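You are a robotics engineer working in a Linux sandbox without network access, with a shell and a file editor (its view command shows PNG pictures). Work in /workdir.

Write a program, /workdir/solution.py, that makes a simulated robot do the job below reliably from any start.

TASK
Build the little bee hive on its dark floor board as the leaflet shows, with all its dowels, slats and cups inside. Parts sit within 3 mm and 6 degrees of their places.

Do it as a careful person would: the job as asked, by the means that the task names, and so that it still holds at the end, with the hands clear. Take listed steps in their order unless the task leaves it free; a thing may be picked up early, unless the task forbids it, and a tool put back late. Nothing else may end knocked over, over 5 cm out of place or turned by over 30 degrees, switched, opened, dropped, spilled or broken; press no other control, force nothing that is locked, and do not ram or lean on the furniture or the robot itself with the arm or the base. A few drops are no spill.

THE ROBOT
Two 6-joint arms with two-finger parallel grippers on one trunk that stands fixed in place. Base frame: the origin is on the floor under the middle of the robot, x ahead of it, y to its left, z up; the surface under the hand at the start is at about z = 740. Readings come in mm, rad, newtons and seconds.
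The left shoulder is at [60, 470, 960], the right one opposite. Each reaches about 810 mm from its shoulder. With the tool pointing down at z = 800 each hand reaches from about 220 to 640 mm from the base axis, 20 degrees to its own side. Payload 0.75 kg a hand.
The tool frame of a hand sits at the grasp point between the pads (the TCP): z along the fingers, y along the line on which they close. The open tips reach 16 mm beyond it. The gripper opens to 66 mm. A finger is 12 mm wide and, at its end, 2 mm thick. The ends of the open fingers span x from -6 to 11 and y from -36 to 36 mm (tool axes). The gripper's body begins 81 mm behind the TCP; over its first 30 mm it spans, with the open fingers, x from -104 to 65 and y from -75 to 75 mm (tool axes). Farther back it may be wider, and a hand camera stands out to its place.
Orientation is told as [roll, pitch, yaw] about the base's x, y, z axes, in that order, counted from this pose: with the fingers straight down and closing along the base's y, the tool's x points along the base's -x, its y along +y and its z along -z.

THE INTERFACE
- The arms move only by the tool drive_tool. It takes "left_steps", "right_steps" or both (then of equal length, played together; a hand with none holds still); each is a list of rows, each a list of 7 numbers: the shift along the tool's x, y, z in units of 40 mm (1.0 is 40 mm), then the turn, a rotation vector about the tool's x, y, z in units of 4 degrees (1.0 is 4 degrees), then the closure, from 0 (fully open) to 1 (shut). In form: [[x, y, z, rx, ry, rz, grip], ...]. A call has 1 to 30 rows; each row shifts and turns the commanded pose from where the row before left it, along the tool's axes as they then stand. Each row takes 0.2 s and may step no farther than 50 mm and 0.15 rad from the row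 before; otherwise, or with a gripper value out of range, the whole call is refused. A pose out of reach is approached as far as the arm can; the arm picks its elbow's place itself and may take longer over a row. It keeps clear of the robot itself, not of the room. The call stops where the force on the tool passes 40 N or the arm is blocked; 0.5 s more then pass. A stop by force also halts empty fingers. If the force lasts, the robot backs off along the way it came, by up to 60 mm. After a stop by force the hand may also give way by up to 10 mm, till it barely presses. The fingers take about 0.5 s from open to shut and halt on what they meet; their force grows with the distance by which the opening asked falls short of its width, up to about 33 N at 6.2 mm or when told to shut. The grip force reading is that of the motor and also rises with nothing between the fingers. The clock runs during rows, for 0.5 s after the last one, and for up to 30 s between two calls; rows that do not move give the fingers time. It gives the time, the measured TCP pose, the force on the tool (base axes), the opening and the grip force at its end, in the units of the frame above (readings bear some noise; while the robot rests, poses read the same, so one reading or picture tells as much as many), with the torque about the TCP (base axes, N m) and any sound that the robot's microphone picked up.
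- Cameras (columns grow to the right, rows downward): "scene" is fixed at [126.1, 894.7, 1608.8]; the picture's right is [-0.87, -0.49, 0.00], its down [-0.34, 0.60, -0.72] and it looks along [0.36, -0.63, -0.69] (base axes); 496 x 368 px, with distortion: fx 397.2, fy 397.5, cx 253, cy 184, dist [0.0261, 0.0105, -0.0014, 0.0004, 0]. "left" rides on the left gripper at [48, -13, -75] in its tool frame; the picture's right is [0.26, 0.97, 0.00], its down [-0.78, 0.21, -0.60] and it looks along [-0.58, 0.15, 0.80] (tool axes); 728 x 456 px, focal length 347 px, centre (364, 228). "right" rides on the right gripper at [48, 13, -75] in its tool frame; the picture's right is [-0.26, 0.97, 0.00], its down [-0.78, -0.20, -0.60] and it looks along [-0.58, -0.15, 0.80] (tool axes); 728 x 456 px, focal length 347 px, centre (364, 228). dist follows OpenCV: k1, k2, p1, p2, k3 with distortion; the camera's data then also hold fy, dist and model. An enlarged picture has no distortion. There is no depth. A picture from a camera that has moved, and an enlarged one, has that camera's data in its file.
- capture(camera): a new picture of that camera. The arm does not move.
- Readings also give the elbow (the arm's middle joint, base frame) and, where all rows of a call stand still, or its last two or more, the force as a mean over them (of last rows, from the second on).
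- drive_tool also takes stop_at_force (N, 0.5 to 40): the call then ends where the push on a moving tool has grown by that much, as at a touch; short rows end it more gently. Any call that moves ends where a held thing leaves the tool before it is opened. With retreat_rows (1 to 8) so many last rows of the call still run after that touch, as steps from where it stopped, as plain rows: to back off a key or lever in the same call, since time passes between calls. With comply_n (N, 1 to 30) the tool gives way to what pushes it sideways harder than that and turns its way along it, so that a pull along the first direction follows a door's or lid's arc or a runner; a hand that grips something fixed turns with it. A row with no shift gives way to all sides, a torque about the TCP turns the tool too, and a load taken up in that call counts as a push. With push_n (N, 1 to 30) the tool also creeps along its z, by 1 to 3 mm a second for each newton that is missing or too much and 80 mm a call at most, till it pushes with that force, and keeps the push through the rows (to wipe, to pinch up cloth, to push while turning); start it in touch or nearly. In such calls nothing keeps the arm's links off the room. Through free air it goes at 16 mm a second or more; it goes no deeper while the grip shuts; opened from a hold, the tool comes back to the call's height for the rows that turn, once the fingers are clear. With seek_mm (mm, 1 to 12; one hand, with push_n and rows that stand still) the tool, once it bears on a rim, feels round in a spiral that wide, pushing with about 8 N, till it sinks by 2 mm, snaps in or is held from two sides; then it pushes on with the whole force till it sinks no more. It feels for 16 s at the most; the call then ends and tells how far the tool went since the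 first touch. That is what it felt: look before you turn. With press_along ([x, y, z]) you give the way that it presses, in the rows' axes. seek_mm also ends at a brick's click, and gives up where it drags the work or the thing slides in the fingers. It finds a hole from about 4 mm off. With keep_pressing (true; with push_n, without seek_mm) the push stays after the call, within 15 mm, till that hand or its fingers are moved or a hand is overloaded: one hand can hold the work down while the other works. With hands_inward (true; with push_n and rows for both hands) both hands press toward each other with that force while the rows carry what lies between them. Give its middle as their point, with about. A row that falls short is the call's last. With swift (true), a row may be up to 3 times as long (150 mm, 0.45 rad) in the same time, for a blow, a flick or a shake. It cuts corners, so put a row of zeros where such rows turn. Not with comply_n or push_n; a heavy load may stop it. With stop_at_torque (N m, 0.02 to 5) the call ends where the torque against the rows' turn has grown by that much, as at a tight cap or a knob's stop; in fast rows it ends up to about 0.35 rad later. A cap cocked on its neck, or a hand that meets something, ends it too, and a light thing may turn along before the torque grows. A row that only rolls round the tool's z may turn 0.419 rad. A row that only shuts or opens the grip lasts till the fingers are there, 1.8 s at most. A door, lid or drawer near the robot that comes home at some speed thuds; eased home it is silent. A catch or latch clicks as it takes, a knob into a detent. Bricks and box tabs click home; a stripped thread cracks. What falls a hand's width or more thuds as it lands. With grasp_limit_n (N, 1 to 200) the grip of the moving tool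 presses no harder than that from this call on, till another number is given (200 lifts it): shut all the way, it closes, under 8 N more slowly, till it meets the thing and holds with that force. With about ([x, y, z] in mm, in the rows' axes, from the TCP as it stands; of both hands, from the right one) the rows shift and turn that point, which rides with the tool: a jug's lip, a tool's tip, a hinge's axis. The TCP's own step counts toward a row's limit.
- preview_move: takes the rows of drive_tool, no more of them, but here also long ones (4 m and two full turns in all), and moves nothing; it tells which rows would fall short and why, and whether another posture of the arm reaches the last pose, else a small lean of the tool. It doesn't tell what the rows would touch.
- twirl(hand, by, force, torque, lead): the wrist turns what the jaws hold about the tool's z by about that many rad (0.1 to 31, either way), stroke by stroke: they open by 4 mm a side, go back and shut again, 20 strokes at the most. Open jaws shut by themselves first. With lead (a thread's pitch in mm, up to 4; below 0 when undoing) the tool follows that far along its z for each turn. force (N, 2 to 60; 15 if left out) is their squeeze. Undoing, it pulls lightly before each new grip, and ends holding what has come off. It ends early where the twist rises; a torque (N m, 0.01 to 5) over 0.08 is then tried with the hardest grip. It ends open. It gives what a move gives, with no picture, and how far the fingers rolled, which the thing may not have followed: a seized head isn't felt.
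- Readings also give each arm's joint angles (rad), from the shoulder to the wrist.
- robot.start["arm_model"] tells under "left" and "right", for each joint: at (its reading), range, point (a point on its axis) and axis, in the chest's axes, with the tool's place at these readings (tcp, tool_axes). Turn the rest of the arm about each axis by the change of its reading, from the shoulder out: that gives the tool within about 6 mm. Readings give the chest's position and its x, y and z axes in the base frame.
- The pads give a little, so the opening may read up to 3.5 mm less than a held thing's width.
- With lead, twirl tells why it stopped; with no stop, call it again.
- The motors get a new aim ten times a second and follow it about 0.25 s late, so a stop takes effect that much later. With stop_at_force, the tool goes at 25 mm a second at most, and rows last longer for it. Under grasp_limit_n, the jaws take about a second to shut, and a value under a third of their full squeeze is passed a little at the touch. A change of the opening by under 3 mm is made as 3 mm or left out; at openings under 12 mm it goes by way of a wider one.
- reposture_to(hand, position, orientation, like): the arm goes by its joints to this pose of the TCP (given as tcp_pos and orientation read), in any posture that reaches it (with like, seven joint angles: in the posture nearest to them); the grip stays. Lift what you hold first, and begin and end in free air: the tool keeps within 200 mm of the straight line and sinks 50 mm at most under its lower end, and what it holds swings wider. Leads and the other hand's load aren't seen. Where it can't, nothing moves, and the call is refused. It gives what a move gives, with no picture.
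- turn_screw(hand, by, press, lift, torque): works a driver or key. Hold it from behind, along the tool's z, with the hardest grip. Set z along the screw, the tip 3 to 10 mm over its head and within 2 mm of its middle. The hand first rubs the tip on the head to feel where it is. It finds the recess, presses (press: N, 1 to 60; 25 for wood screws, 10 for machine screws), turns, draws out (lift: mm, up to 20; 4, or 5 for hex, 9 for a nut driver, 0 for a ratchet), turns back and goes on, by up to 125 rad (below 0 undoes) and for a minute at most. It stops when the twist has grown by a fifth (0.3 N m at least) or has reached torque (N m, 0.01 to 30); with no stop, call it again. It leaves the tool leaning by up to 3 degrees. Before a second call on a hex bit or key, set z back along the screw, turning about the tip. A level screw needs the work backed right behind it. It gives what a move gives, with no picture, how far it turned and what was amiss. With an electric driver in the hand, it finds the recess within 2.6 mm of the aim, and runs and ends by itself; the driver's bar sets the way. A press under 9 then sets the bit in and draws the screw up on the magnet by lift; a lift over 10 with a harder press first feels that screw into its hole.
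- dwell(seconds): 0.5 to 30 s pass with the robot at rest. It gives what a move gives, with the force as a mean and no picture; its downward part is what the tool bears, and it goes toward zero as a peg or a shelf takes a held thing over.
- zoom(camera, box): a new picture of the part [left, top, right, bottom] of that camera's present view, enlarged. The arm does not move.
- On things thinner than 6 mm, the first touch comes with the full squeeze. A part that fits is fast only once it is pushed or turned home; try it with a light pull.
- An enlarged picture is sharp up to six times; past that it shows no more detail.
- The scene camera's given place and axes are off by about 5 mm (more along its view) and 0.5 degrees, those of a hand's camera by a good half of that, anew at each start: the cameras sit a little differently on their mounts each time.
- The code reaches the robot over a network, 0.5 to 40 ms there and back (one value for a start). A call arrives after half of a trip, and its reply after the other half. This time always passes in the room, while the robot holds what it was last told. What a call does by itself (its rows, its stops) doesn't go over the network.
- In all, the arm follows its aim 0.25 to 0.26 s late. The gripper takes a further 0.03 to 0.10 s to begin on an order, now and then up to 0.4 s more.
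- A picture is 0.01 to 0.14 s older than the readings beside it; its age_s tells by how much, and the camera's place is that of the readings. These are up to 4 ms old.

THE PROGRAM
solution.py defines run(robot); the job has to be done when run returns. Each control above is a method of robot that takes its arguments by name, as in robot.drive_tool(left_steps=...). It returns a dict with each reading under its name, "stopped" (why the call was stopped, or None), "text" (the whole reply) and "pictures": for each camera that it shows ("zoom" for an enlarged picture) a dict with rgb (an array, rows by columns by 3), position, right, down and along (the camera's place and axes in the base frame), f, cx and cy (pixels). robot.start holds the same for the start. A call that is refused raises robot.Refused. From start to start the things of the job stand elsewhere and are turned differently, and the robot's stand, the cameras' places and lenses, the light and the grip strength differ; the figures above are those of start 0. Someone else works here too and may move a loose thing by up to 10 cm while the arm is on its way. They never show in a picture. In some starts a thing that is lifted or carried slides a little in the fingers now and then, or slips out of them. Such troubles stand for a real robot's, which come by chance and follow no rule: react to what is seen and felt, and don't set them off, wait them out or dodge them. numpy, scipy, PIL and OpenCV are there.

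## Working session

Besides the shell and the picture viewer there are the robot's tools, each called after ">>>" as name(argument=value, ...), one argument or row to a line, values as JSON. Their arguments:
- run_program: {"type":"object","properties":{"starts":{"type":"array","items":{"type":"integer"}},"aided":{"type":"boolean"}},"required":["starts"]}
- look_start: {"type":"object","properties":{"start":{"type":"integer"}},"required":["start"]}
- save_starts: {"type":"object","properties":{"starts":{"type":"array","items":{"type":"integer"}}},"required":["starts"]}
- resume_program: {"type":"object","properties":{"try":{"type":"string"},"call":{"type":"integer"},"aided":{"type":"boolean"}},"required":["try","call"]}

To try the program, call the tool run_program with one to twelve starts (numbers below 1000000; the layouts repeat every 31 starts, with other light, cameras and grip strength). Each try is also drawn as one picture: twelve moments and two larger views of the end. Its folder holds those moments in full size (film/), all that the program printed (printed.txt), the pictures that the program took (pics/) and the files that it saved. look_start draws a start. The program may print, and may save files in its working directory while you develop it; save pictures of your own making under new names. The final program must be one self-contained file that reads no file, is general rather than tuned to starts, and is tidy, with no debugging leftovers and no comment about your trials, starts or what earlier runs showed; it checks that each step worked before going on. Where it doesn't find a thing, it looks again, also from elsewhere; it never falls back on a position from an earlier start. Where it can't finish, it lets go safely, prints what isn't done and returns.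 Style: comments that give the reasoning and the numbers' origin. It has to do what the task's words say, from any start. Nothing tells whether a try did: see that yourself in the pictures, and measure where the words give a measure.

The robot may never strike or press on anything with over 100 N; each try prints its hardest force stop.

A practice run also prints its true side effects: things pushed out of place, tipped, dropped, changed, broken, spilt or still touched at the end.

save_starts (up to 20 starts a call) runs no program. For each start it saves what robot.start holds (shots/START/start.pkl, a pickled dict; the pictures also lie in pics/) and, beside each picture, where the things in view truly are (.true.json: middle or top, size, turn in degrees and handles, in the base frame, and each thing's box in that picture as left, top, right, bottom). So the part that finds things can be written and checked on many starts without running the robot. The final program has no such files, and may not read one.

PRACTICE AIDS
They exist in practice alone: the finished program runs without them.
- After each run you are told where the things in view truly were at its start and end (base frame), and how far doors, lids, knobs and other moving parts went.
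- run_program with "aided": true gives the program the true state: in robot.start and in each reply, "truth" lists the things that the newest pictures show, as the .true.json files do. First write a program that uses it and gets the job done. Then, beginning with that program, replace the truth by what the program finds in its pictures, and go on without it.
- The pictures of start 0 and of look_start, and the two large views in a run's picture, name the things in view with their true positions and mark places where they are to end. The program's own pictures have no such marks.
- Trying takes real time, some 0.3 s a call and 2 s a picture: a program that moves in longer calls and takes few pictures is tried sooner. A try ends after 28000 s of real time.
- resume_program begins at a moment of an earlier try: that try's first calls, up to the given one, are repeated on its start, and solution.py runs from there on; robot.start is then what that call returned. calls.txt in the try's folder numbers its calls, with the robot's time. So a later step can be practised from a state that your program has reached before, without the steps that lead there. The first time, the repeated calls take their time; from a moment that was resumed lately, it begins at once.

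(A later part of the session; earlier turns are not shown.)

```bash
cd /workdir; cat src/g_bench.py src/e_hunt.py
```

```text
# ---------------------------------------------------------------------------------------------
# The bench: both arms, and the things found on the table
# ---------------------------------------------------------------------------------------------

# What there is to find, big things first: they set the arms right and hide less than they show.
THINGS = dict(nest=1, brood=1, lid=1, honey=1, floor=1, tray=1, leaflet=1, slat=3, rest=1, plate=1, cup=2,
              bung=1, dowel=6)
# Turns and shifts after which a part looks much the same, and that its marks have to tell apart.
QUARTERS, SLIDES = turn(2, rad([0, 90, 180, 270])), np.array([0, -10, 10, -20, 20])
LOOK_ALIKE = dict(nest=QUARTERS, brood=QUARTERS, honey=QUARTERS, floor=QUARTERS, lid=QUARTERS[:2],
                  tray=QUARTERS[::2], plate=QUARTERS[::2], slat=shift(x=SLIDES), rest=shift(y=SLIDES))
REST_H = 12.0


class Bench:
    def __init__(self, robot):
        self.robot, self.belief, self.parts, self.area = robot, Belief(), [], None
        self.decoys = []        # places where something looked like a small part, but only from afar
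        self.arms = {hand: Arm(robot, self.belief, hand) for hand in SIDE}
        self.rng = np.random.default_rng(1)

    def all(self, kind):
        return [part for part in self.parts if part.kind == kind]

    def relief(self, without=(), hands=()):
        return Relief(pieces_of(part for part in self.parts if part not in without)
                      + [apply(arm.tool.T, piece) for arm in hands for piece in BODY + fingers(arm.gap)])

    def outside(self, points):
        """How far points lie outside the area that is known to be table."""
        return (points[:, :2] @ self.area[:, :2].T + self.area[:, 2]).max(1)

    def lay(self, part, T):
        """Takes a part to rest at T, to within about 2 mm at its ends; less in height if it rests flat
        on the table."""
        flat = any((np.abs((T - shift(z=TABLE) @ stance)[2, 2:]) < [0.07, 2]).all() for stance in part.shape.stances)
        yaw, up = 160 / np.ptp(part.shape.points, axis=0).max(), 0.15 if flat else 0.8
        self.belief.put(part, None, T, spread(0, 0))
        self.belief.loosen(part, spread([2, 2, 1.5 * up], [yaw * up, yaw * up, yaw]), part.centre)

    def expected(self, part, view, extra=0):
        """How many points of the part's edges the view should show; a mark counts so much extra."""
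        back = inv(view.T)
        edges = Edges(view, part, {p: back @ p.T for p in [part, *self.parts]}, 6)
        return len(edges.uv) + extra * edges.marks.sum()

    def evidence(self, part, views):
        """Fits the part in the four views that show most of it.  Gives the share of its edges that was
        found, and the number of points found less those missed: of its marks, and of all."""
        counts = np.array([self.expected(part, view, 10 * (part.kind == "slat")) for view in views])
        found, expected, marks = 0.0, 0, 0.0
        for k in np.argsort(-counts)[:4]:
            if counts[k] >= max(10, 0.15 * counts.max()):
                fit = Fit(views[k], [part], self.parts, 6000)
                (share, n), (mark_share, mark_n) = fit.quality(), fit.quality(marks=True)
                found, expected, marks = found + share * n, expected + n, marks + (2 * mark_share - 1) * mark_n
                if share > (0.7 if part.shape.big else 0.55):
                    fit.accept()
        return found / max(expected, 15), marks, 2 * found - expected

    def confirm(self, kind, poses, views, sigma, former, fallen, sure):
        """Takes up a part near the one of these poses that the edges bear out best, if they do.  In doubt
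        it stands, and is turned as it was before.  To be sure of it takes many points, not just a good share."""
        before, best, small = self.belief.save(), None, fallen and SHAPES[kind].topples
        least = 0.6 if not small and (fallen or former is not None) else 0.5
        for T in poses:
            self.belief.restore(before)
            part = Part(self.belief, kind, None, T, spread(0, 0))
            self.belief.loosen(part, sigma, part.centre)
            share, merit, balance = self.evidence(part, views)
            if small:
                merit += balance - 8 * part.toppled
            elif former is not None:
                merit += 20 * part.T[:3, 0] @ former[:3, 0]
            note("confirm", kind, T[:3, 3].round(), part.T[:3, 3].round(), "lean %.0f yaw %.0f" % tuple(np.degrees([lean_of(part.T), yaw_of(part.T)])), round(share, 2), round(merit))
            if share > least and (balance > 35 or not sure) and (best is None or merit > best[0]):
                best = merit, part, self.belief.save()
        self.belief.restore(best[2] if best else before)
        if best:
            self.parts.append(best[1])
            return best[1]

    def hunt(self, kind, views, wanted, level=None, former=None, fallen=False, sure=False):
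        """Looks in these views for so many more parts of a kind; gives those that it found.  One that
        has fallen may have toppled, lie on other things, or lean on those up to 30 mm high.  It is sought
        first near its former pose, and to be sure, only there."""
        relief, shape, found = self.relief(), SHAPES[kind], []

        def way(T):
            return 0 if former is None else norm(((T - former) @ [*shape.middle, 1])[..., :2], axis=-1)

        def allowed(T):
            reach = np.minimum(*(norm(T[:, :2, 3] - shoulder(hand)[:2, 3], axis=1) for hand in SIDE))
            free = np.abs(relief.headroom(T, shape.cloud, 0) + 14) < 18 if fallen else (
                relief.height(T[:, :3, 3], 5) < T[:, 2, 3] + 2)
            if self.area is not None:
                free &= self.outside(T[:, :3, 3]) < 120
            middle = apply(T, [shape.middle])[:, 0]
            for decoy in [] if sure else self.decoys:
                free &= norm(middle - decoy, axis=1) > 25
            return (reach < 900) & (T[:, 0, 3] > 150) & (sure * way(T) < 40) & free

        level = level or TABLE + REST_H * (kind == "slat" and not fallen)
        stances = shift(z=level) @ np.array(shape.stances if fallen else [np.eye(4)])
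        palettes = [Palette(view, self.parts, self.rng) for view in views]
        aligned, least = views[0].arm.aligned, 0.25
        if kind == "rest":      # it has the table's colour, but lies under the three slats
            slats = np.array([slat.T for slat in self.all("slat")])
            guesses = [(1, upright(*slats[:, :2, 3].mean(0), TABLE, yaw_of(slats[0])))] if len(slats) == 3 else []
        elif aligned:
            guesses = candidates(shape, stances, palettes, allowed, 2 * wanted + 2 + 2 * fallen, self.rng)
            guesses.sort(key=lambda guess: way(guess[1]) / 250 - guess[0])
            least += 0.04 * len(views)
            # Colours aren't judged in front of a known part, so there the edges alone have to tell.
            if sure and all(score <= least for score, _ in guesses):
                guesses = [(1, former)] * int(abs(apply(former, shape.cloud)[:, 2].min() - level) < 4)
        else:                   # as yet the views don't agree with one another: each makes its own guess
            guesses = [guess for p in palettes for guess in candidates(shape, stances, [p], allowed, 1, self.rng)]
            guesses = sorted(guesses, key=lambda guess: -guess[0])[:4]
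        off = 2 + np.ptp(shape.cloud[:, :2], axis=0).mean() / 20 + 15 * (not aligned)
        for score, T in guesses:
            if len(found) < wanted and (kind == "rest" or score > least and allowed(T[None])[0]):
                note("score", round(score, 1))
                poses = T @ LOOK_ALIKE.get(kind, QUARTERS[:1])
                sigma = spread([off, off, 0.1], [0.1, 0.1, 2 if kind == "rest" else 6])
                uneven = fallen and relief.height(apply(T, shape.cloud), int(off)).max() > TABLE
                if len(stances) > 1:        # colours tell where a small part is, but not how it lies
                    spots = upright(*apply(T, shape.middle)[:2], 0, rad(np.arange(0, 360, 30)))
                    poses = [spot @ stance for stance in stances
                             for spot in (spots[:1] if shape.barrels and abs(stance[2, 2]) > 0.9 else spots)]
                    sigma = spread([5, 5, 3], 10) if uneven else spread([5, 5, 0.2], [0.3, 0.3, 10])
                elif uneven:
                    poses, sigma = relief.settle(T, shape) @ inv(T) @ poses, spread([off, off, 3], [2.5, 2.5, 6])
                if part := self.confirm(kind, poses, views, sigma, former, fallen, sure):
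                    found.append(part)
                    relief = self.relief()
        return found

    def align(self, views):
        """Sets the arms right by the big parts, clearest views first.  True fits find 80 to 95 % of
        the edges; one that takes the inside of a wall for its outside finds about half."""
        big = [part for part in self.parts if part.shape.big]
        counts = np.array([[self.expected(part, view) for part in big] + [0] for view in views])
        for k in np.argsort(-counts.max(1)):
            parts = [part for part, count in zip(big, counts[k]) if count > 70]
            while parts:
                fit = Fit(views[k], parts, self.parts, 6000)
                good = [part for part in parts if fit.quality(part)[0] > 0.72]
                if good == parts:
                    fit.accept()
                    break
                parts = good

    def missing(self):
        return {kind: count - len(self.all(kind)) for kind, count in THINGS.items() if count > len(self.all(kind))}

    def take_stock(self, views):
        """Finds what is missing, and gives that.  First each arm is set right by a big part on its own side."""
        known = len(self.parts)
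        for hand, arm in self.arms.items():
            own = [view for view in views if view.arm is arm]
            for kind in ("nest", "brood", "honey", "lid")[::-SIDE[hand]]:
                if own and not arm.aligned and not self.all(kind):
                    self.hunt(kind, own, 1)
                    self.align(own)
        for kind, count in self.missing().items():
            self.hunt(kind, views, count)
            if self.area is not None and kind in self.missing():        # the work has begun
                self.hunt(kind, views, self.missing()[kind], fallen=True)
            if kind == "floor":
                self.align(views)
        for arm in self.arms.values():
            arm.suppose(arm.q)
        for part in self.parts[known:]:
            self.belief.loosen(part, spread([0.7, 0.7, 0], [0, 0, 0.3]), part.centre)
        return self.parts[known:]

    def find_area(self, views):
        """The table is known to be there between the things on it and up to its front edge, which is
        the nearest line along which all views show a strong change of colour."""
        corners = np.vstack(pieces_of(self.parts))[:, :2]
        front, ys = corners[:, 0].min(), np.percentile(corners[:, 1], (2, 98))
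        lines = grid(front - 200, front + 10, -250, 450, TABLE, TABLE, 5).reshape(141, -1, 3)
        change, seen = 0, 1
        for view in views:
            uv, depth = view.project(apply(inv(view.T), lines))
            shown, colours = view.free(uv) & (depth > 50), view.colours(uv)
            step, level = contrast(colours[:, :-4], colours[:, 4:])
            shown = shown[:, :-4] & shown[:, 4:]
            change, seen = change + (np.minimum(step / level, 0.4) * shown).sum(0), seen + shown.sum(0)
        edge = min(lines[0, 1:-3, 0][change / seen > 0.7 * max(change / seen)].max(), front)
        note("edge", edge, front)
        self.area = ConvexHull(np.vstack([corners, [(edge, y) for y in ys]])).equations

# ---------------------------------------------------------------------------------------------
# Finding: colours tell roughly where a part is, and its edges must then bear that out
# ---------------------------------------------------------------------------------------------

def tint(rgb):
    red, green, blue = np.moveaxis(np.log(rgb + 3), -1, 0)
    return np.stack([red - green, blue - green, (red + green + blue) / 3], -1)


class Palette:
    """Tells how much places in a view look like a paint.  The known parts hide what is behind them."""

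    def __init__(self, view, known, rng):
        self.view, self.back = view, inv(view.T)
        self.tops = np.zeros(view.robot.shape, np.uint16)       # the top of the known part in each pixel
        for piece in sorted(pieces_of(known), key=lambda piece: piece[:, 2].max()):
            uv, depth = view.project(apply(self.back, piece))
            if depth.min() > 20:
                cv2.fillConvexPoly(self.tops, cv2.convexHull(np.round(uv).astype(np.int32)), piece[:, 2].max() + 0.5)
        self.pixels = rng.uniform(0, view.size - 1, (20000, 2))
        self.pixels = self.pixels[view.free(self.pixels)]
        # The table is the commonest warm grey; measuring against it takes out the camera's cast.
        tints, self.table = tint(self.at(view.smooth, self.pixels)), np.array([0.13, -0.18, 0])
        for width in (0.12, 0.06, 0.04):
            grey = norm((tints - self.table)[:, :2], axis=1) < width
            if grey.sum() > 50:
                self.table = np.r_[np.median(tints[grey, :2], 0), np.percentile(tints[grey, 2], 65)]

    def at(self, image, uv):
        ij = np.clip(uv + 0.5, 0, self.view.size - 1).astype(int)
        return image[ij[..., 1], ij[..., 0]]

    def likeness(self, paint, uv):
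        mean, width = PAINTS[paint]
        rgb = self.at(self.view.smooth, uv)
        width = width * (1 + 1.5 * (rgb[:, [0, 2, 2]] > 250))       # a clipped colour tells less
        miss2 = (((tint(rgb) - self.table - mean) / width) ** 2).sum(-1)
        return 1 / (1 + (miss2 / 5) ** 2)

    def guesses(self, shape, stances, allowed, count, rng):
        """The best of many poses that put a point of the part's main colour on a pixel of it."""
        paint, points = shape.skin[0][:2]
        uv = self.pixels[self.likeness(paint, self.pixels) > 0.5]
        uv = rng.permutation(np.repeat(uv, 12, axis=0))[:2500]
        T = turn(2, rng.uniform(0, 2 * np.pi, len(uv))) @ rng.choice(stances, len(uv))
        point = apply(T, rng.choice(points, len(uv))[:, None])[:, 0]
        T[:, :2, 3] += (self.view.onto(uv, point[:, 2]) - point)[:, :2]
        T = T[allowed(T)]
        return T[np.argsort(-self.score(shape, T))[:count]]

    def score(self, shape, T):
        """Up to about 1 for poses at which the colours fit, and 0 for those out of view."""
        C, total = self.back @ T, 0
        for paint, local, normal, weight in shape.skin:
            points, height = apply(C, local), T[:, 2, :3] @ local.T + T[:, 2, 3:]
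            uv, depth = self.view.project(points)
            shown = self.view.free(uv) & (depth > 50) & (depth < 900) & (height > self.at(self.tops, uv))
            if normal:
                shown &= (points * (C[:, None, :3, :3] @ normal)).sum(-1) < -0.15 * depth
            like = np.zeros(shown.shape)
            like[shown] = self.likeness(paint, uv[shown]) - (0.3 if weight > 0 else 0)
            total = total + weight / 0.7 * like.mean(1)
        return total


def candidates(shape, stances, palettes, allowed, count, rng):
    """Up to count poses, apart from one another, at which the colours fit best, with their scores."""
    def score(T):
        return np.where(allowed(T), sum(p.score(shape, T) for p in palettes), -1)

    T = np.concatenate([p.guesses(shape, stances, allowed, 100 + 400 // len(palettes), rng) for p in palettes])
    size = np.ptp(np.vstack(shape.pieces)[:, :2], axis=0)
    scores, found = score(T), []
    while len(found) < count and len(T) and scores.max() > 0.15:
        best = T[np.argmax(scores)]
        for step in (1, 0.6, 0.3, 0.15):
            x, y, yaw = step * rng.normal(0, 1, (3, 40)) * np.r_[0.06 * size + 2.5, 0.12][:, None]
            level = upright(*apply(best, shape.middle), yaw_of(best))
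            near = level @ upright(x, y, 0, yaw) @ inv(level) @ best
            near[0] = best
            tried = score(near)
            best = near[np.argmax(tried)]
        found.append((tried.max(), best))
        keep = (np.abs(apply(inv(level) @ T, [shape.middle])[:, 0, :2]) > 0.3 * size + 12).any(1)
        keep[np.argmax(scores)] = False
        T, scores = T[keep], scores[keep]
    return sorted(found, key=lambda entry: -entry[0])
```

```bash
cd /workdir; cat src/h_plan.py
```

```text
# ---------------------------------------------------------------------------------------------
# Planning: which hand takes a part how, where it sets it down on the way, and the arm's route
# ---------------------------------------------------------------------------------------------

def filled(corners, pitch):
    """Points about pitch apart throughout the convex hull of the corners, the corners among them."""
    s = np.linspace(0, 1, 25)[:, None, None, None]
    points = np.vstack([corners, (s * corners + (1 - s) * corners[:, None]).reshape(-1, 3)])
    return np.vstack([corners, points[np.unique(np.round(points / pitch), axis=0, return_index=True)[1]]])


def shell(corners, pitch):
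    """Points on the faces of a block."""
    points = grid(*np.c_[corners.min(0), corners.max(0)].ravel(), pitch)
    return points[((points == corners.min(0)) | (points == corners.max(0))).any(1)]


FINGER_CLOUD = np.vstack([filled(FINGER[0], 6), filled(FINGER[1], 16)])
BODY_CLOUD = np.vstack([shell(corners, 20) for corners in BODY])


def finger_cloud(gap):
    return np.vstack([(FINGER_CLOUD + [0, gap / 2, 0]) * [1, k, 1] for k in (-1, 1)])


def hand_cloud(arm):
    """Points all over the hand and under what it holds, in the tool frame."""
    held = [apply(arm.held.local, arm.held.shape.cloud)] if arm.held else []
    return np.vstack([finger_cloud(arm.gap), BODY_CLOUD, *held])


TILTS = rad([-20, -10, 0, 10, 20, 28, 35, 41, 46, 50, 54])


class Handling:
    """How a kind of part is taken.

    The fingers close level, across a width, at one of the places (x, y and the heading of the
    tool's tilt), and their lowest corner stays at one of the heights lows; the pads bear on the part
    inset mm from their tips.  The part looks the same in so many turns about its upright axis.
    """

    def __init__(self, kind, width, places, lows, inset, turns, kg=0.0):
        self.width, self.opening, self.kg = width, width + 14, kg
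        self.turns, self.fingers = turn(2, np.arange(turns) * 2 * np.pi / turns), finger_cloud(self.opening)
        x, y, heading, cost, tilt, low = np.array([(*place, tilt, low) for place in places for tilt in TILTS
                                                   for low in lows]).T
        R = pointing(heading, tilt)
        G = pose(R, np.c_[x, y, 0 * x] - R @ [TIP_X, 0, TIP_Z - inset])
        G[:, 2, 3] += low - apply(G, FINGER[0])[..., 2].min(1)
        alone = Relief([piece + [500, 0, TABLE] for piece in SHAPES[kind].pieces])
        fits = alone.headroom(shift(500, 0, TABLE) @ G, BODY_CLOUD, 4) > 4
        # Tilted a little, the camera gets the best look under the fingers; a deep grasp holds best.
        self.grasps, self.costs = G[fits], (cost + ((tilt - 0.25) / 0.6) ** 2 + (low - min(lows)) / 2)[fits]
        self.half_blind = tilt[fits] > rad(40)      # the camera then sees little of what lies under the part


class Righting:
    """How a toppled part is taken: across its y (or x), at the height z on its axis, from any side round
    about and as deeply as the table allows.  The tool can tilt by 40 degrees one way and by 50 the
    other before it meets the table, so a leg can turn the part by a quarter."""

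    turns, kg = np.eye(4)[None], 0.0

    def __init__(self, width, z, insets, alike, across=0):
        self.width, self.opening, self.fingers, self.alike = width, width + 14, finger_cloud(width + 14), alike
        heading, tilt, inset = np.array(list(itertools.product((0, np.pi), rad(range(0, 360, 10)), insets))).T
        self.grasps = pose(pointing(heading + rad(across), tilt), z * UP) @ shift(-TIP_X, 0, inset - TIP_Z)
        self.costs = (max(insets) - inset) / 2


def walls(at, quarters, costs=(0, 0, 0, 0), nearer=(0, 22)):
    """Places on walls this far from the middle, counted from the one at the back.  A place nearer
    to the hand than the wall's middle gains reach, but the weight then twists the pads."""
    return [(at * np.cos(a) - d * np.cos(heading), at * np.sin(a) - d * np.sin(heading), heading, costs[k] + d / 6)
            for k in quarters for a in [k * np.pi / 2] for heading in (a - np.pi / 2, a + np.pi / 2) for d in nearer]


MIDDLE, AROUND = [(0, 0, 0, 0)], 24
HANDLING = {kind: Handling(kind, *how) for kind, how in dict(
    nest=(20, walls(70, range(4), (1, 0, 1, 0)), [NEST_H - 24], 14, 1, 0.3),    # notched walls hold less well
    brood=(20, walls(70, range(4)), [BROOD_H - 24], 14, 1, 0.25),
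    honey=(20, walls(70, range(4)), [HONEY_H - 24], 14, 1, 0.3),
    lid=(17, walls(50, (0,)), [LID_TOP + 2.5], 8, 2, 0.26),
    plate=(5, walls(0, (0,), nearer=(0,)), [41], 4, 1),
    slat=(12, [(x, 0, 0, abs(x) / 40) for x in (0, -20, -35)], [2.5], 4, 2),
    dowel=(10, MIDDLE, [18], 5, AROUND),
    cup=(28, MIDDLE, [12, 15, 18], 6, AROUND),      # tilted fingers have little room in the honey box
    bung=(24, MIDDLE, [17], 5, AROUND)).items()}
SPINS = HANDLING["dowel"].turns
RIGHTING = dict(dowel=[Righting(10, 15, (4, 1.5), np.vstack([SPINS, SPINS @ shift(z=30) @ turn(0, np.pi)]))],
                cup=[Righting(28, 14, (7,), SPINS)], bung=[Righting(24, 21, (6, 2), SPINS)],
                plate=[Righting(40, 25, (5, 1.5, -1.5), SPINS[:1]), Righting(5, 40, (6,), SPINS[:1], across=90)])
RELAY_COST = 4.0
LEVER = 80.0            # a box's turn counts by how far it moves the dowels, which are about this far out


def awkwardness(arm, hand, T, relief, lift, daring=False):
    """For tool poses, how near they come to the arm's limits and to things; inf if too near.
    With daring, a pose that leaves next to no room only costs as much as three relays."""
    near = (norm(T[:, :3, 3] - HAND * T[:, :3, 2] - arm.base.T[:3, 3], axis=1) < 610) & (T[:, 2, 2] < -0.3)
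    room = np.full(len(T), -1.0)
    room[near] = np.minimum(*(slack(arm.joints_for(shift(z=z) @ T[near])) for z in (0, lift)))
    cost = np.where(room > 0.02, 3 * np.maximum(1 - room / 0.35, 0) ** 2, np.inf)
    cost += 30 * T[:, 2, 1] ** 2        # the fingers should close level
    tight = 3 * RELAY_COST if daring else np.inf
    limits = [(hand, 2, 0.5, tight), (BODY_CLOUD, 10, 5, tight), (hand, 7, 0.5, 1.5), (BODY_CLOUD, 20, 18, 1.5)]
    for cloud, margin, least, penalty in [(hand, 0, -1, np.inf), (BODY_CLOUD, 4, 1, np.inf)] * daring + limits:
        left = np.flatnonzero(np.isfinite(cost))
        cost[left[relief.headroom(T[left], cloud, margin) < least]] += penalty
    return cost


class Stances:
    """What each hold (a hand and a grasp) costs with the part at each of some poses, at the best
    of the turns that look the same."""

    def __init__(self, arms, how, poses, relief, lift=30, holds=True, daring=False):
        self.poses = poses[:, None] @ how.turns
        costs = np.full((*self.poses.shape[:2], len(arms), len(how.grasps)), np.inf)
        for k, tried in enumerate(np.broadcast_to(holds, costs[0, 0].size).reshape(len(arms), -1)):
            T = self.poses[:, :, None] @ how.grasps[tried]
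            cost = awkwardness(arms[k], how.fingers, T.reshape(-1, 4, 4), relief, lift, daring)
            costs[:, :, k, tried] = cost.reshape(T.shape[:3]) + how.costs[tried]
        costs = costs.reshape(*self.poses.shape[:2], -1)
        self.turn, self.cost = costs.argmin(1), costs.min(1)

    def pose(self, place, hold):
        return self.poses[place, self.turn[place, hold]]


class Leg:
    """One pick and place: the hand, the tool's pose on the part, and the part's pose at the end."""

    def __init__(self, arm, how, grasp, end, final, cost):
        self.arm, self.how, self.grasp, self.end, self.final, self.cost = arm, how, grasp, end, final, cost


def free_spots(bench, part, relief):
    """Poses at which the part would stand free on the table, and a cost for those with little room."""
    how, corners = HANDLING[part.kind], np.vstack(part.shape.pieces)
    size = np.ptp(corners[:, :2], axis=0).min()
    spots = grid(200, 750, -650, 750, TABLE, TABLE, 12 if size > 100 else 24)
    spots = spots[bench.outside(spots) < -35]
    spots = spots[relief.height(spots, int(size / 2) + 8) == TABLE]
    yaws = yaw_of(bench.all("floor")[0].T) + np.arange(AROUND // len(how.turns)) * 2 * np.pi / AROUND
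    T = (pose(p=spots)[:, None] @ turn(2, yaws)).reshape(-1, 4, 4)
    foot = grid(*np.c_[corners.min(0), corners.max(0)][:2].ravel(), 0, 0, 12)
    T = T[relief.headroom(T, foot, 10) >= 0]
    # Where few turns fit, a pose is rare and comes first; among the rest, chance thins them out.
    _, spot, fits = np.unique(T[:, :2, 3], axis=0, return_inverse=True, return_counts=True)
    T = T[np.argsort(fits[spot.ravel()] * bench.rng.random(len(T)))]
    return T, np.where(relief.headroom(T, foot, 22) >= 0, 0, 1.5)


def plan_leg(bench, part, goal, lift, relays=2, chance=0):
    """The first leg of the cheapest way to bring the part to the goal.  Chance adds up to so
    much to the cost of each hold, so that one that has failed isn't tried over and over; and the
    more has failed, the more a good view at the goal is worth."""
    arms, how, relief = list(bench.arms.values()), HANDLING[part.kind], bench.relief([part])
    start = Stances(arms, how, part.T[None], relief, daring=True)
    start.cost += chance * bench.rng.random(start.cost.shape)
    end = Stances(arms, how, goal[None], relief, lift, daring=True)
    end.cost += chance * RELAY_COST * np.tile(how.half_blind, len(arms))
    to_go, via = end.cost[0], np.full(end.cost.shape[1], -1)
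    for count in range(1, relays + 1):
        if (start.cost[0] + to_go).min() <= count * RELAY_COST + 3 * count - 2 + start.cost.min() + end.cost.min():
            break
        holds = np.isfinite(start.cost[0]) | np.isfinite(end.cost[0]) | (count > 1)
        spots, tight = (x[:300000 // len(how.turns) // holds.sum()] for x in free_spots(bench, part, relief))
        if len(spots):
            spots, to_go, via = Stances(arms, how, spots, relief, holds=holds), end.cost[0], 0 * via - 1
            for _ in range(count):
                onward = spots.cost + (RELAY_COST + tight + (spots.cost + to_go).min(1))[:, None]
                via = np.where(onward.min(0) < to_go, onward.argmin(0), via)
                to_go = np.minimum(onward.min(0), to_go)
    hold = np.argmin(start.cost[0] + to_go)
    cost = start.cost[0, hold] + to_go[hold]
    if not np.isfinite(cost):
        raise Trouble("no hand can bring the %s to its place" % part.kind)
    # The grasp is told on the part as it is known, so the end is turned back by as much.
    spin = inv(part.T) @ start.pose(0, hold)
    there = end.pose(0, hold) if via[hold] < 0 else spots.pose(via[hold], hold)
    arm, grasp = divmod(hold, len(how.grasps))
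    return Leg(arms[arm], how, spin @ how.grasps[grasp], there @ inv(spin), via[hold] < 0, cost)


def plan_righting(bench, part, how, chance):
    """The first leg of the cheapest way to stand a toppled part up, if there is a way, and the one of the
    part's look-alike poses that it starts from.  On the way it may be laid down twice, in any stance."""
    arms, relief, rng = list(bench.arms.values()), bench.relief([part]), bench.rng
    start, spots = Stances(arms, how, part.T @ how.alike, relief, daring=True), free_spots(bench, part, relief)[0]
    if np.isfinite(start.cost).any() and len(spots):
        spots = rng.choice(spots, 1500) @ turn(2, rng.uniform(0, 7, 1500)) @ rng.choice(part.shape.stances, 1500)
        extra = np.where(relief.headroom(spots, part.shape.cloud, 15) > -1, 0, np.inf)
        extra += norm(spots[:, :3, 3] - part.T[:3, 3], axis=1) / 200
        costs = Stances(arms, how, spots, relief).cost + extra[:, None]
        to_go = np.where(lean_of(spots) < 0.1, 0, np.inf)[:, None]
        for _ in range(2):
            to_go = np.minimum(to_go, RELAY_COST + (costs + (costs + to_go).min(0)).min(1, keepdims=True))
        total = start.cost.min(0) + chance * rng.random(costs.shape[1]) + costs + to_go
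        spot, hold = np.unravel_index(total.argmin(), total.shape)
        if np.isfinite(total.min()):
            arm, grasp = divmod(hold, len(how.grasps))
            leg = Leg(arms[arm], how, how.grasps[grasp], spots[spot], False, total.min())
            return leg, start.pose(start.cost[:, hold].argmin(), hold)


def misfits(boxes, floor):
    """How each box stands against the floor board: x, y, and its turn in mm at LEVER from its middle."""
    T = inv(floor.T) @ np.array([box.T for box in boxes])
    return np.c_[T[:, :2, 3], LEVER * yaw_of(T)]


def lacking(boxes, floor, ways):
    """How far the first box should go along each way.  Those on it ride along and may go too far,
    which matters most toward the back: no hand reaches round to push from there."""
    lack = -misfits(boxes, floor) @ ways.T / (ways * ways).sum(-1)
    return lack[0] - (lack[0] - lack.min(0)) * np.where(ways[..., 0] > 0.5, 0.5, 0.15)


def plan_nudge(bench, boxes, floor):
    """The best push of the shut fingertips on a side of the first box, if one is worth while.  Gives
    the arm and, in the box's frame, the tool's pose at the touch and the way that the box will go."""
    side, along, swing, tilt = np.array(list(itertools.product(
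        rad([0, 90, 180, 270]), range(-60, 61, 20), rad(range(-60, 61, 12)), rad(range(20, 75, 10))))).T
    # Pushed off its middle, a box turns too: its friction acts about 90 mm out.
    box, ways = boxes[0], np.c_[np.cos(side), np.sin(side), -along * LEVER / 90 ** 2]
    gain = lacking(boxes, floor, ways) * norm(ways, axis=1)
    R, corners = pointing(swing, tilt), np.vstack(fingers(0))
    ahead = R[:, 0] @ corners.T
    leads = ahead.max(1) > ahead[:, corners[:, 2] < TIP_Z].max(1) + 6       # only the very tips may touch
    tip = (R @ corners[ahead.argmax(1), :, None])[..., 0]
    face = turn(2, side) @ shift(-80, along, box.shape.blocks[0, :, 2].mean())
    good = np.flatnonzero(leads & (gain > 1.1))
    near = box.T @ (face @ shift(x=-5) @ pose(R, -tip))[good]
    options = [(cost + abs(swing[k]) - 3 * gain[k], k, arm) for arm in bench.arms.values()
               for k, cost in zip(good, awkwardness(arm, finger_cloud(0), near, bench.relief(), 30)) if cost < np.inf]
    if options:
        _, k, arm = min(options, key=lambda option: option[0])
        note("NUDGE", box.kind, arm.hand, np.degrees([side[k], swing[k], tilt[k]]), along[k], "gain %.1f" % gain[k])
        return arm, face[k] @ pose(R[k], -tip[k]), ways[k]


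def route(bench, arm, goal, relief):
    """Joint angles to pass on the way to the goal's: straight, or by way of poses farther up and in."""
    cloud = hand_cloud(arm)

    def retreats(q):
        T = arm.tool_at(q)
        out = (T[:3, 3] - arm.base.T[:3, 3]) * [1, 1, 0]
        moves = [up * UP - back * out / norm(out) for up in (30, 50, 80, 120, 180, 250)
                 for back in (-60, 0, 50, 120, 200) if norm(out) - back > 230]
        found = arm.joints_for(pose(p=np.reshape(moves, (-1, 3))) @ T)
        return [q, *found[(slack(found) > 0) & (np.abs(found - q).max(1) < 1.3)]]

    def length(a, b):
        return norm((b - a) * [450, 450, 300, 150, 150, 100])

    def burden(T):
        """A part is carried level, and no higher or nearer to the table's edge than need be."""
        middle = apply(T, [arm.held.shape.middle])[:, 0]
        fall = apply(T, arm.held.shape.cloud)[..., 2].min(1) - TABLE
        return (8 * np.maximum(lean_of(T) - lean_of(T[[0, -1]]).max() - 0.15, 0) + np.maximum(fall - 80, 0) / 40
                + np.clip(bench.outside(middle) + 100, 0, 150) / 30)

    def risk(a, b):
        """Grows with the way that is spent within 25 mm of something, or so low that a box that has
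        been moved could be met; it is inf if the way touches something."""
        T = arm.tool_at(np.linspace(a, b, int(length(a, b) / 12) + 2))
        if relief.headroom(T[1:-1], cloud, 5).min(initial=9) < 1:
            return np.inf
        low = TABLE + NEST_H + 10 - apply(T, cloud)[..., 2].min(1)
        return length(a, b) * np.mean(np.clip(25 - relief.headroom(T, cloud, 25), 0, 40) + np.clip(low, 0, 10) / 4
                                      + (burden(T @ arm.held.local) if arm.held else 0))

    firsts = [(length(arm.q, q) + risk(arm.q, q), q) for q in retreats(arm.q)]
    lasts = [(length(q, goal) + risk(q, goal), q) for q in retreats(goal)]
    best, way = np.inf, None
    for least, a, b in sorted(((c + d + length(a, b), a, b) for c, a in firsts for d, b in lasts), key=lambda w: w[0]):
        if least < best and (cost := least + risk(a, b)) < best:
            best, way = cost, [a, b, goal]
    if way is None:
        raise Trouble("there is no free way for the %s arm" % arm.hand)
    return way


def vantages(bench, arm, parts, at, distance):
    """Tool poses from which the open hand's camera looks at a point, with their costs: how many mm
    of doubt a picture would leave of the parts' places, and a little for the arm's way.  With no
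    parts given, the steepest views are best: in those, things hide one another least."""
    out = at - arm.base.T[:3, 3]
    heading, tilt, side, row = np.array(list(itertools.product(
        np.arctan2(out[1], out[0]) + rad([-45, 0, 45]), rad(range(-25, 55, 15)), rad([-30, 0, 30]), (-0.45, -0.15)))).T
    R = rot(2, heading) @ rot(1, -tilt) @ rot(0, side) @ DOWN
    ahead = np.c_[0 * row, row, 1 + 0 * row] * (distance / np.hypot(1, row))[:, None]       # in the upper half
    T = pose(R, at - (R @ apply(arm.camera.local, ahead)[..., None])[..., 0])
    q, cloud = arm.joints_for(T), np.vstack([finger_cloud(FULL_GAP), BODY_CLOUD])
    good = (slack(q) > 0.08) & (bench.relief().headroom(T, cloud, 20) > 20)
    near = {p: p.T for p in bench.parts if p in parts or norm(p.T[:3, 3] - at) < 250}

    def doubt(part, T):
        back, size = inv(T @ arm.camera.local), np.ptp(part.shape.points, axis=0).max() / 2
        e = Edges(arm.open_view, part, {p: back @ near[p] for p in near}, 8)
        J = e.slope(back @ near[part]) / e.noise[:, None]
        return np.sqrt(inv(J.T @ J / 4 + np.diag(spread(3, 3) ** -2)).diagonal() @ [1, 1, 4, size ** 2, size ** 2, 0])

    def slant(T):
        return norm((T @ arm.camera.local)[:2, 3] - at[:2]) / distance

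    return [((sum(doubt(part, T) for part in parts) or 4 * slant(T)) + 0.1 * norm(q - arm.q), T)
            for T, q in zip(T[good], q[good])]
```

```bash
cd /workdir; cat src/i_skills.py
```

```text
# ---------------------------------------------------------------------------------------------
# Skills: look, travel, pick up and set down
# ---------------------------------------------------------------------------------------------

PARKED = (-50, 240, 1080, 0)


class Worker(Bench):
    working = None          # the arm whose turn it is

    def other(self, arm):
        return next(other for other in self.arms.values() if other is not arm)

    def travel(self, arm, T):
        goal = arm.joints_for(T)
        if slack(goal) < -0.01:
            raise Trouble("the %s arm can't reach there" % arm.hand)
        path = [arm.q]
        for q in route(self, arm, goal, self.relief([arm.held], [self.other(arm)])):
            if np.abs(q - path[-1]).max() > 1e-6:
                path += list(arm.rows_between(path[-1], q, 30 if arm.held else 42))
        arm.fly(path[1:] or path)
        note("travel", arm.hand, len(path), deg6(between(T, arm.tool.T)))

    def park(self, arm):
        if norm(arm.tool.T[:3, 3] - arm.polar(*PARKED)[:3, 3]) > 80:
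            self.travel(arm, arm.polar(*PARKED))

    def take_turn(self, arm):
        """Only one arm works at a time; the other waits beside the table."""
        self.working = arm
        self.park(self.other(arm))

    def free_hand(self, arm):
        """Opens the empty hand fully, where there is room for that."""
        self.rise(arm, 6)
        arm.set_grip(FULL_GAP)

    def look_round(self, again=True):
        """Looks over the whole table with both hands for what is missing; again, from other places."""
        views, aside, z = [], again * self.rng.uniform(5, 20), 1070 - again * self.rng.uniform(20, 50)
        for arm in self.arms.values():
            self.take_turn(arm)
            self.free_hand(arm)
            for k, inward in enumerate((58, 32, 5, -22)):
                for radius, tilt in ((240, -22), (370, -8), (505, 5))[::(-1) ** k]:
                    T = arm.polar(inward - aside, radius + 30 * (k == 0), z, tilt + 8 * (k == 0))
                    if slack(arm.joints_for(T)) > 0 and self.relief().headroom(T[None], hand_cloud(arm), 20) > 20:
                        self.travel(arm, T)
                        views.append(arm.picture())
        for part in self.take_stock(views):
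            if self.area is not None and not self.examine(part):
                self.parts.remove(part)
        return views

    def survey(self):
        for arm in self.arms.values():
            self.travel(arm, arm.polar(-22, 240, 1070, -22))
            arm.find_mount()
        views = self.look_round(again=False)
        for _ in range(2):
            if self.missing():
                views += self.look_round()
        if not self.all("floor"):
            raise Trouble("the floor board can't be found")
        self.find_area(views)

    def in_view(self, view):
        back, shown = inv(view.T), []
        for part in self.parts:
            uv, depth = view.project(apply(back @ part.T, part.shape.points[::7]))
            if (((uv > 0) & (uv < view.size)).all(1) & (depth > 20) & (depth < 450)).any():
                shown.append(part)
        return shown

    def match(self, view, skip=()):
        """Corrects the belief by a view.  Gives, for each part that should show, the share of its
        edges that were found and their number.  Parts that don't fit have no say."""
        shown = self.in_view(view)
        parts, seen = [p for p in shown if p.kind != "leaflet" and p not in skip], {}
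        while parts:
            fit = Fit(view, parts, shown)
            seen.update({part: fit.quality(part) for part in parts})
            good = [part for part in parts if seen[part][0] > 0.5 and seen[part][1] > 5]
            if all(seen[part][1] <= 5 for part in parts if part not in good):
                fit.accept()
                break
            parts = good
        picture_note(view, fit if parts else None, seen)
        return seen

    def look(self, arm, skip=()):
        """Takes a picture and matches it.  A part that plainly isn't there is noted as lost."""
        def share_of(parts, seen):
            shares, counts = np.array([(0.6, 10), *(seen[part] for part in parts if part in seen)]).T
            return shares @ counts / counts.sum()

        view, floor = arm.picture(), self.all("floor")[0]
        hive, standing = [p for p in self.parts if p.built], [p for p in self.parts if p is not arm.held]
        state_note(self, view)
        before = self.belief.save()
        seen = self.match(view, skip)
        # Where little fits, the arm may be farther off than usual, or the hive have been pushed along.
        if doubted := next((parts for parts in (hive, standing) if share_of(parts, seen) < 0.55), None):
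            after = self.belief.save()
            self.belief.restore(before)
            self.belief.loosen(arm.tool, spread(2.5, 0.8))
            self.belief.loosen(floor, spread([6, 6, 0], [0, 0, 2.5]) * (doubted is hive))
            again = self.match(view, skip)
            note("  RETRY", doubted is hive, "%.2f %.2f" % (share_of(doubted, seen), share_of(doubted, again)))
            if share_of(doubted, again) > 0.62:
                seen = again
            else:
                self.belief.restore(after)
        for part, (share, count) in seen.items():
            if part.built and count > 25:
                part.doubted = share < (0.55 if part.doubted else 0.35)
            elif part is not arm.held and count > 25:
                part.lost = share < (0.55 if part.lost else 0.35)
        floor.lost = share_of(hive, seen) < (0.65 if floor.lost else 0.4)
        return view, seen

    def refit(self, view, part, sigma, about=None, points=0):
        """Allows that the part has moved by about sigma, and keeps that only if its edges bear it out,
        with more than so many points."""
        before = self.belief.save()
        self.belief.loosen(part, sigma, about)
        fit = Fit(view, [part], self.in_view(view), 6000)
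        share, count = fit.quality()
        note("  refit", part.kind, "%.0f/%d" % (100 * share, count))
        if share > 0.55 and count > 10 and share * count > points:
            fit.accept()
            return share
        self.belief.restore(before)
        return 0

    def look_in_hand(self, arm, give):
        """Looks at the held part, which may have given by so many mm, and at what lies round it.  Against
        a ground of its own colour a false pose can fit as well as the true one.  So a slide has to fit
        clearly better, and a turn more so; in doubt the part is taken to be as it was."""
        part, pads = arm.held, arm.tool.T @ shift(z=8)
        self.belief.loosen(part, give * spread([1, 0.1, 1], [0.3, 2, 0.3]), pads)
        before = part.local  # dev
        view, seen = self.look(arm)
        share, count = seen.get(part, (0, 0))
        refits = (self.refit(view, part, spread([4, 0.3, 4], [1, pitch, 1]), pads, gain * share * count)
                  for pitch, gain in ((1, 1.3), (8, 1.5)))
        if share < 0.6 and not any(refits) and share < 0.45 and count > 30:
            raise Trouble("the %s isn't in the hand as it was taken" % part.kind)
        note("   slid", deg6(untwist(shift(z=-8) @ part.local @ inv(before) @ shift(z=8))))

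    def rise(self, arm, clear=12):
        """Goes straight up till what the hand holds is clear of all that is near, or it could open."""
        cloud = np.vstack([hand_cloud(arm), *(finger_cloud(gap) for gap in (45, FULL_GAP) if not arm.held)])
        up = clear - self.relief([arm.held]).headroom(arm.tool.T[None], cloud, 5)[0]
        if up > 0:
            arm.go(shift(z=up) @ arm.tool.T, 10)

    def go_to_see(self, parts, at, distance, seen_from=()):
        """Takes a hand to where it sees the parts round a point best, and not from where they have
        been seen.  The hand at work is liked better than the one that is parked."""
        eyes = np.reshape([view.T[:3, 3] for view in seen_from] + [[0, 0, 0]], (-1, 3))

        def stale(camera):
            return 5 * np.exp(-(norm(eyes - camera[:3, 3], axis=1).min() / 140) ** 2)

        for arms in ([self.working], self.arms.values()):
            options = [(cost + stale(T @ arm.camera.local), arm, T)
                       for arm in arms for cost, T in vantages(self, arm, parts, at, distance)]
            if options:
                _, arm, T = min(options, key=lambda option: option[0])
                self.take_turn(arm)
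                self.free_hand(arm)
                self.travel(arm, T)
                return arm
        raise Trouble("no hand can get a look at the work")

    def locate(self, part, sign, views, sure=False):
        """Hunts in these views for the part, which is known by sign, as if its place had been forgotten.
        A loose one is sought on the table and on the tops of what stands near.  Tells if it was found."""
        known, before, former = self.parts, self.belief.save(), sign.T
        self.parts = [p for p in known if p is not part and not (p.built and part.built)]
        near = [p for p in self.parts if p.shape.blocks.size and norm((p.T - former)[:2, 3]) < 200]
        levels = {TABLE} | {2 * round(apply(p.T, p.shape.pieces[0])[:, 2].max() / 2) for p in near}
        for z in [former[2, 3]] if part.built else sorted(levels):
            if found := [p.T for p in self.hunt(sign.kind, views, 1, z, former, not part.built, sure)]:
                break
        self.belief.restore(before)
        self.parts = known
        if found:
            self.lay(part, found[0] @ inv(former) @ part.T)
            part.lost = False
            note("FOUND", part.kind, deg6(between(former, found[0])), found[0][:3, 3], "lean %.1f" % np.degrees(lean_of(part.T)))
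        return bool(found)

    def examine(self, part):
        """From afar, grain and shadows can pass for a small part, and how it lies is hard to tell.  So it
        is found once more from close by; tells whether it was."""
        if part.shape.topples and not part.built:
            at, views = part.centre[:3, 3], []
            with contextlib.suppress(Trouble):      # it may lie where no hand gets that close
                for _ in range(2):
                    views.append(self.look(self.go_to_see([part], at, 170, views), [part])[0])
            if not (views and self.locate(part, part, views, sure=True)):
                self.decoys.append(at)
                part.lost = True
        return not part.lost

    def search(self, part, anew=False):
        """Finds a lost part, or finds any part anew.  The hive is known by its topmost big part."""
        group = [p for p in self.parts if p.built] if part.built else [part]
        sign = max(group, key=lambda p: (p.shape.big, p.T[2, 3]))
        former, views, self.decoys = sign.T, [], []
        for offset in [(0, 0, 0), (0, 0, 0), *ring(130, 0, 5)]:
            try:
                arm = self.go_to_see([], apply(former, sign.shape.middle) + offset, 330, views)
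            except Trouble:
                continue
            views.append(self.look(arm)[0])
            if not (part.lost or anew or self.decoys):
                return
            for _ in range(3 * (len(views) > 1)):
                if not self.locate(part, sign, views):
                    break
                if self.examine(part):
                    return
            if len(views) > 1 and not (part.lost or self.decoys):
                return
        if part.built:
            raise Trouble("the hive can't be found")
        self.parts.remove(part)
        self.look_round()

    def take_hold(self, part, leg):
        """Closes the fingers on the part; gives the twist by which they missed the planned grasp."""
        arm, how = leg.arm, leg.how

        def tool(z=0):
            """So high over the grasp; if the part leans, along the faces that the fingers will bear on."""
            T = part.T @ leg.grasp
            return pose(p=z * (UP - T[2, 1] * T[:3, 1])) @ T

        self.take_turn(arm)
        arm.ask_gap(how.opening)
        clear = np.vstack(pieces_of([part]))[:, 2].max() + 6 - apply(tool(), FINGER[0])[:, 2].min()
        hovers = np.array([tool(clear + up) @ shift(z=-back)        # the best view first
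                           for up, back in ((15, 30), (30, 15), (30, 0), (15, 0), (0, 0))])
        self.travel(arm, hovers[np.argmax(np.minimum(slack(arm.joints_for(hovers)), 0.02))])
        view, seen = self.look(arm)
        part.lost = seen.get(part, (0,))[0] < 0.55 and not self.refit(
            view, part, spread([4, 4, 0.3], [0.3, 0.3, 4]), part.centre)
        if any(p.lost for p in self.parts):
            raise Trouble("something isn't where it was")
        arm.go(tool(clear + 12), 20)
        amiss = np.zeros(3)         # a miss tends to repeat, so a new try is aimed off against it
        for attempt in range(4):
            for _ in range(3):
                arm.approach(tool(clear))
                off = between(tool(clear), arm.tool.T)
                note(" near", deg6(off))
                if norm(off[:2]) < 2.5:
                    break
            arm.fly(arm.line(tool(clear), pose(p=-amiss) @ tool(), 7), onward=True)
            if attempt == 0:
                self.look(arm)
            off = between(tool(), arm.tool.T)
            note(" down", deg6(off), arm.force)
            if part.lost:
                raise Trouble("the %s isn't between the fingers" % part.kind)
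            if norm(off[:2]) < 2.5 and abs(off[2]) < 2.2:
                break
            amiss = np.clip(amiss + 0.7 * off[:3], -3, 3) * (off[2] < 6)        # unless it stood on something
            arm.go(tool(clear))
        else:
            raise Trouble("the fingers don't get down round the %s" % part.kind)
        off = untwist(inv(arm.tool.T) @ tool())
        arm.set_grip(0)
        note(" gap", arm.gap, deg6(between(tool(), arm.tool.T)))
        if abs(arm.gap - how.width + 1) > 3:
            part.lost = True
            raise Trouble("the fingers missed the %s" % part.kind)
        return off

    def pick(self, part, leg):
        arm, off = leg.arm, self.take_hold(part, leg)
        self.belief.put(part, arm.tool, twist(off * [1, 0, 1, 0, 1, 0]) @ inv(leg.grasp), spread(0, 0))
        self.belief.loosen(part, spread([0.5, 0.3, 0.7], [0.6, 0.5, 0.6]), arm.tool.T @ shift(z=8))
        arm.held, arm.how = part, leg.how
        arm.go(shift(z=30) @ arm.tool.T, 10)
        self.look_in_hand(arm, 0.8)

    def release(self, arm, opening):
        """Eases the arm where it stands, so that it doesn't spring when the fingers open.  It does so
        slowly and keeps 1.5 N on, or the part could be jerked out of its place."""
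        arm.held, arm.way = None, 0 * arm.way
        arm.follow([arm.q], -1.5 * UP, stride=4)
        arm.set_grip(opening)
        self.rise(arm)

    def let_go(self, arm, parent):
        self.belief.attach(arm.held, parent)
        self.release(arm, arm.how.opening)

    def shake(self):
        """Pushing may have moved the hive on the table, and each box on its dowels."""
        for part in self.parts:
            if part.built and part.shape.big:
                self.belief.loosen(part, spread([1, 1, 0], [0, 0, 0.4]) * (1 if part.kind == "floor" else 0.6))

    def set_down(self, arm, end):
        """Puts the held part on the table, which rights it if it has turned in the fingers unseen."""
        part = arm.held

        def tool(z):
            return shift(z=z) @ end @ inv(part.local)

        self.travel(arm, tool(25))
        with contextlib.suppress(Trouble):
            self.look_in_hand(arm, 0.4)
        arm.approach(tool(4))
        arm.follow(arm.line(tool(4), tool(0), 2), -3 * UP, onward=True)
        note(" set", deg6(between(end, part.T)), arm.force)
        self.let_go(arm, None)
        self.lay(part, moved(end, between(end, part.T) * [1, 1, 0, 0, 0, 1]))
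```

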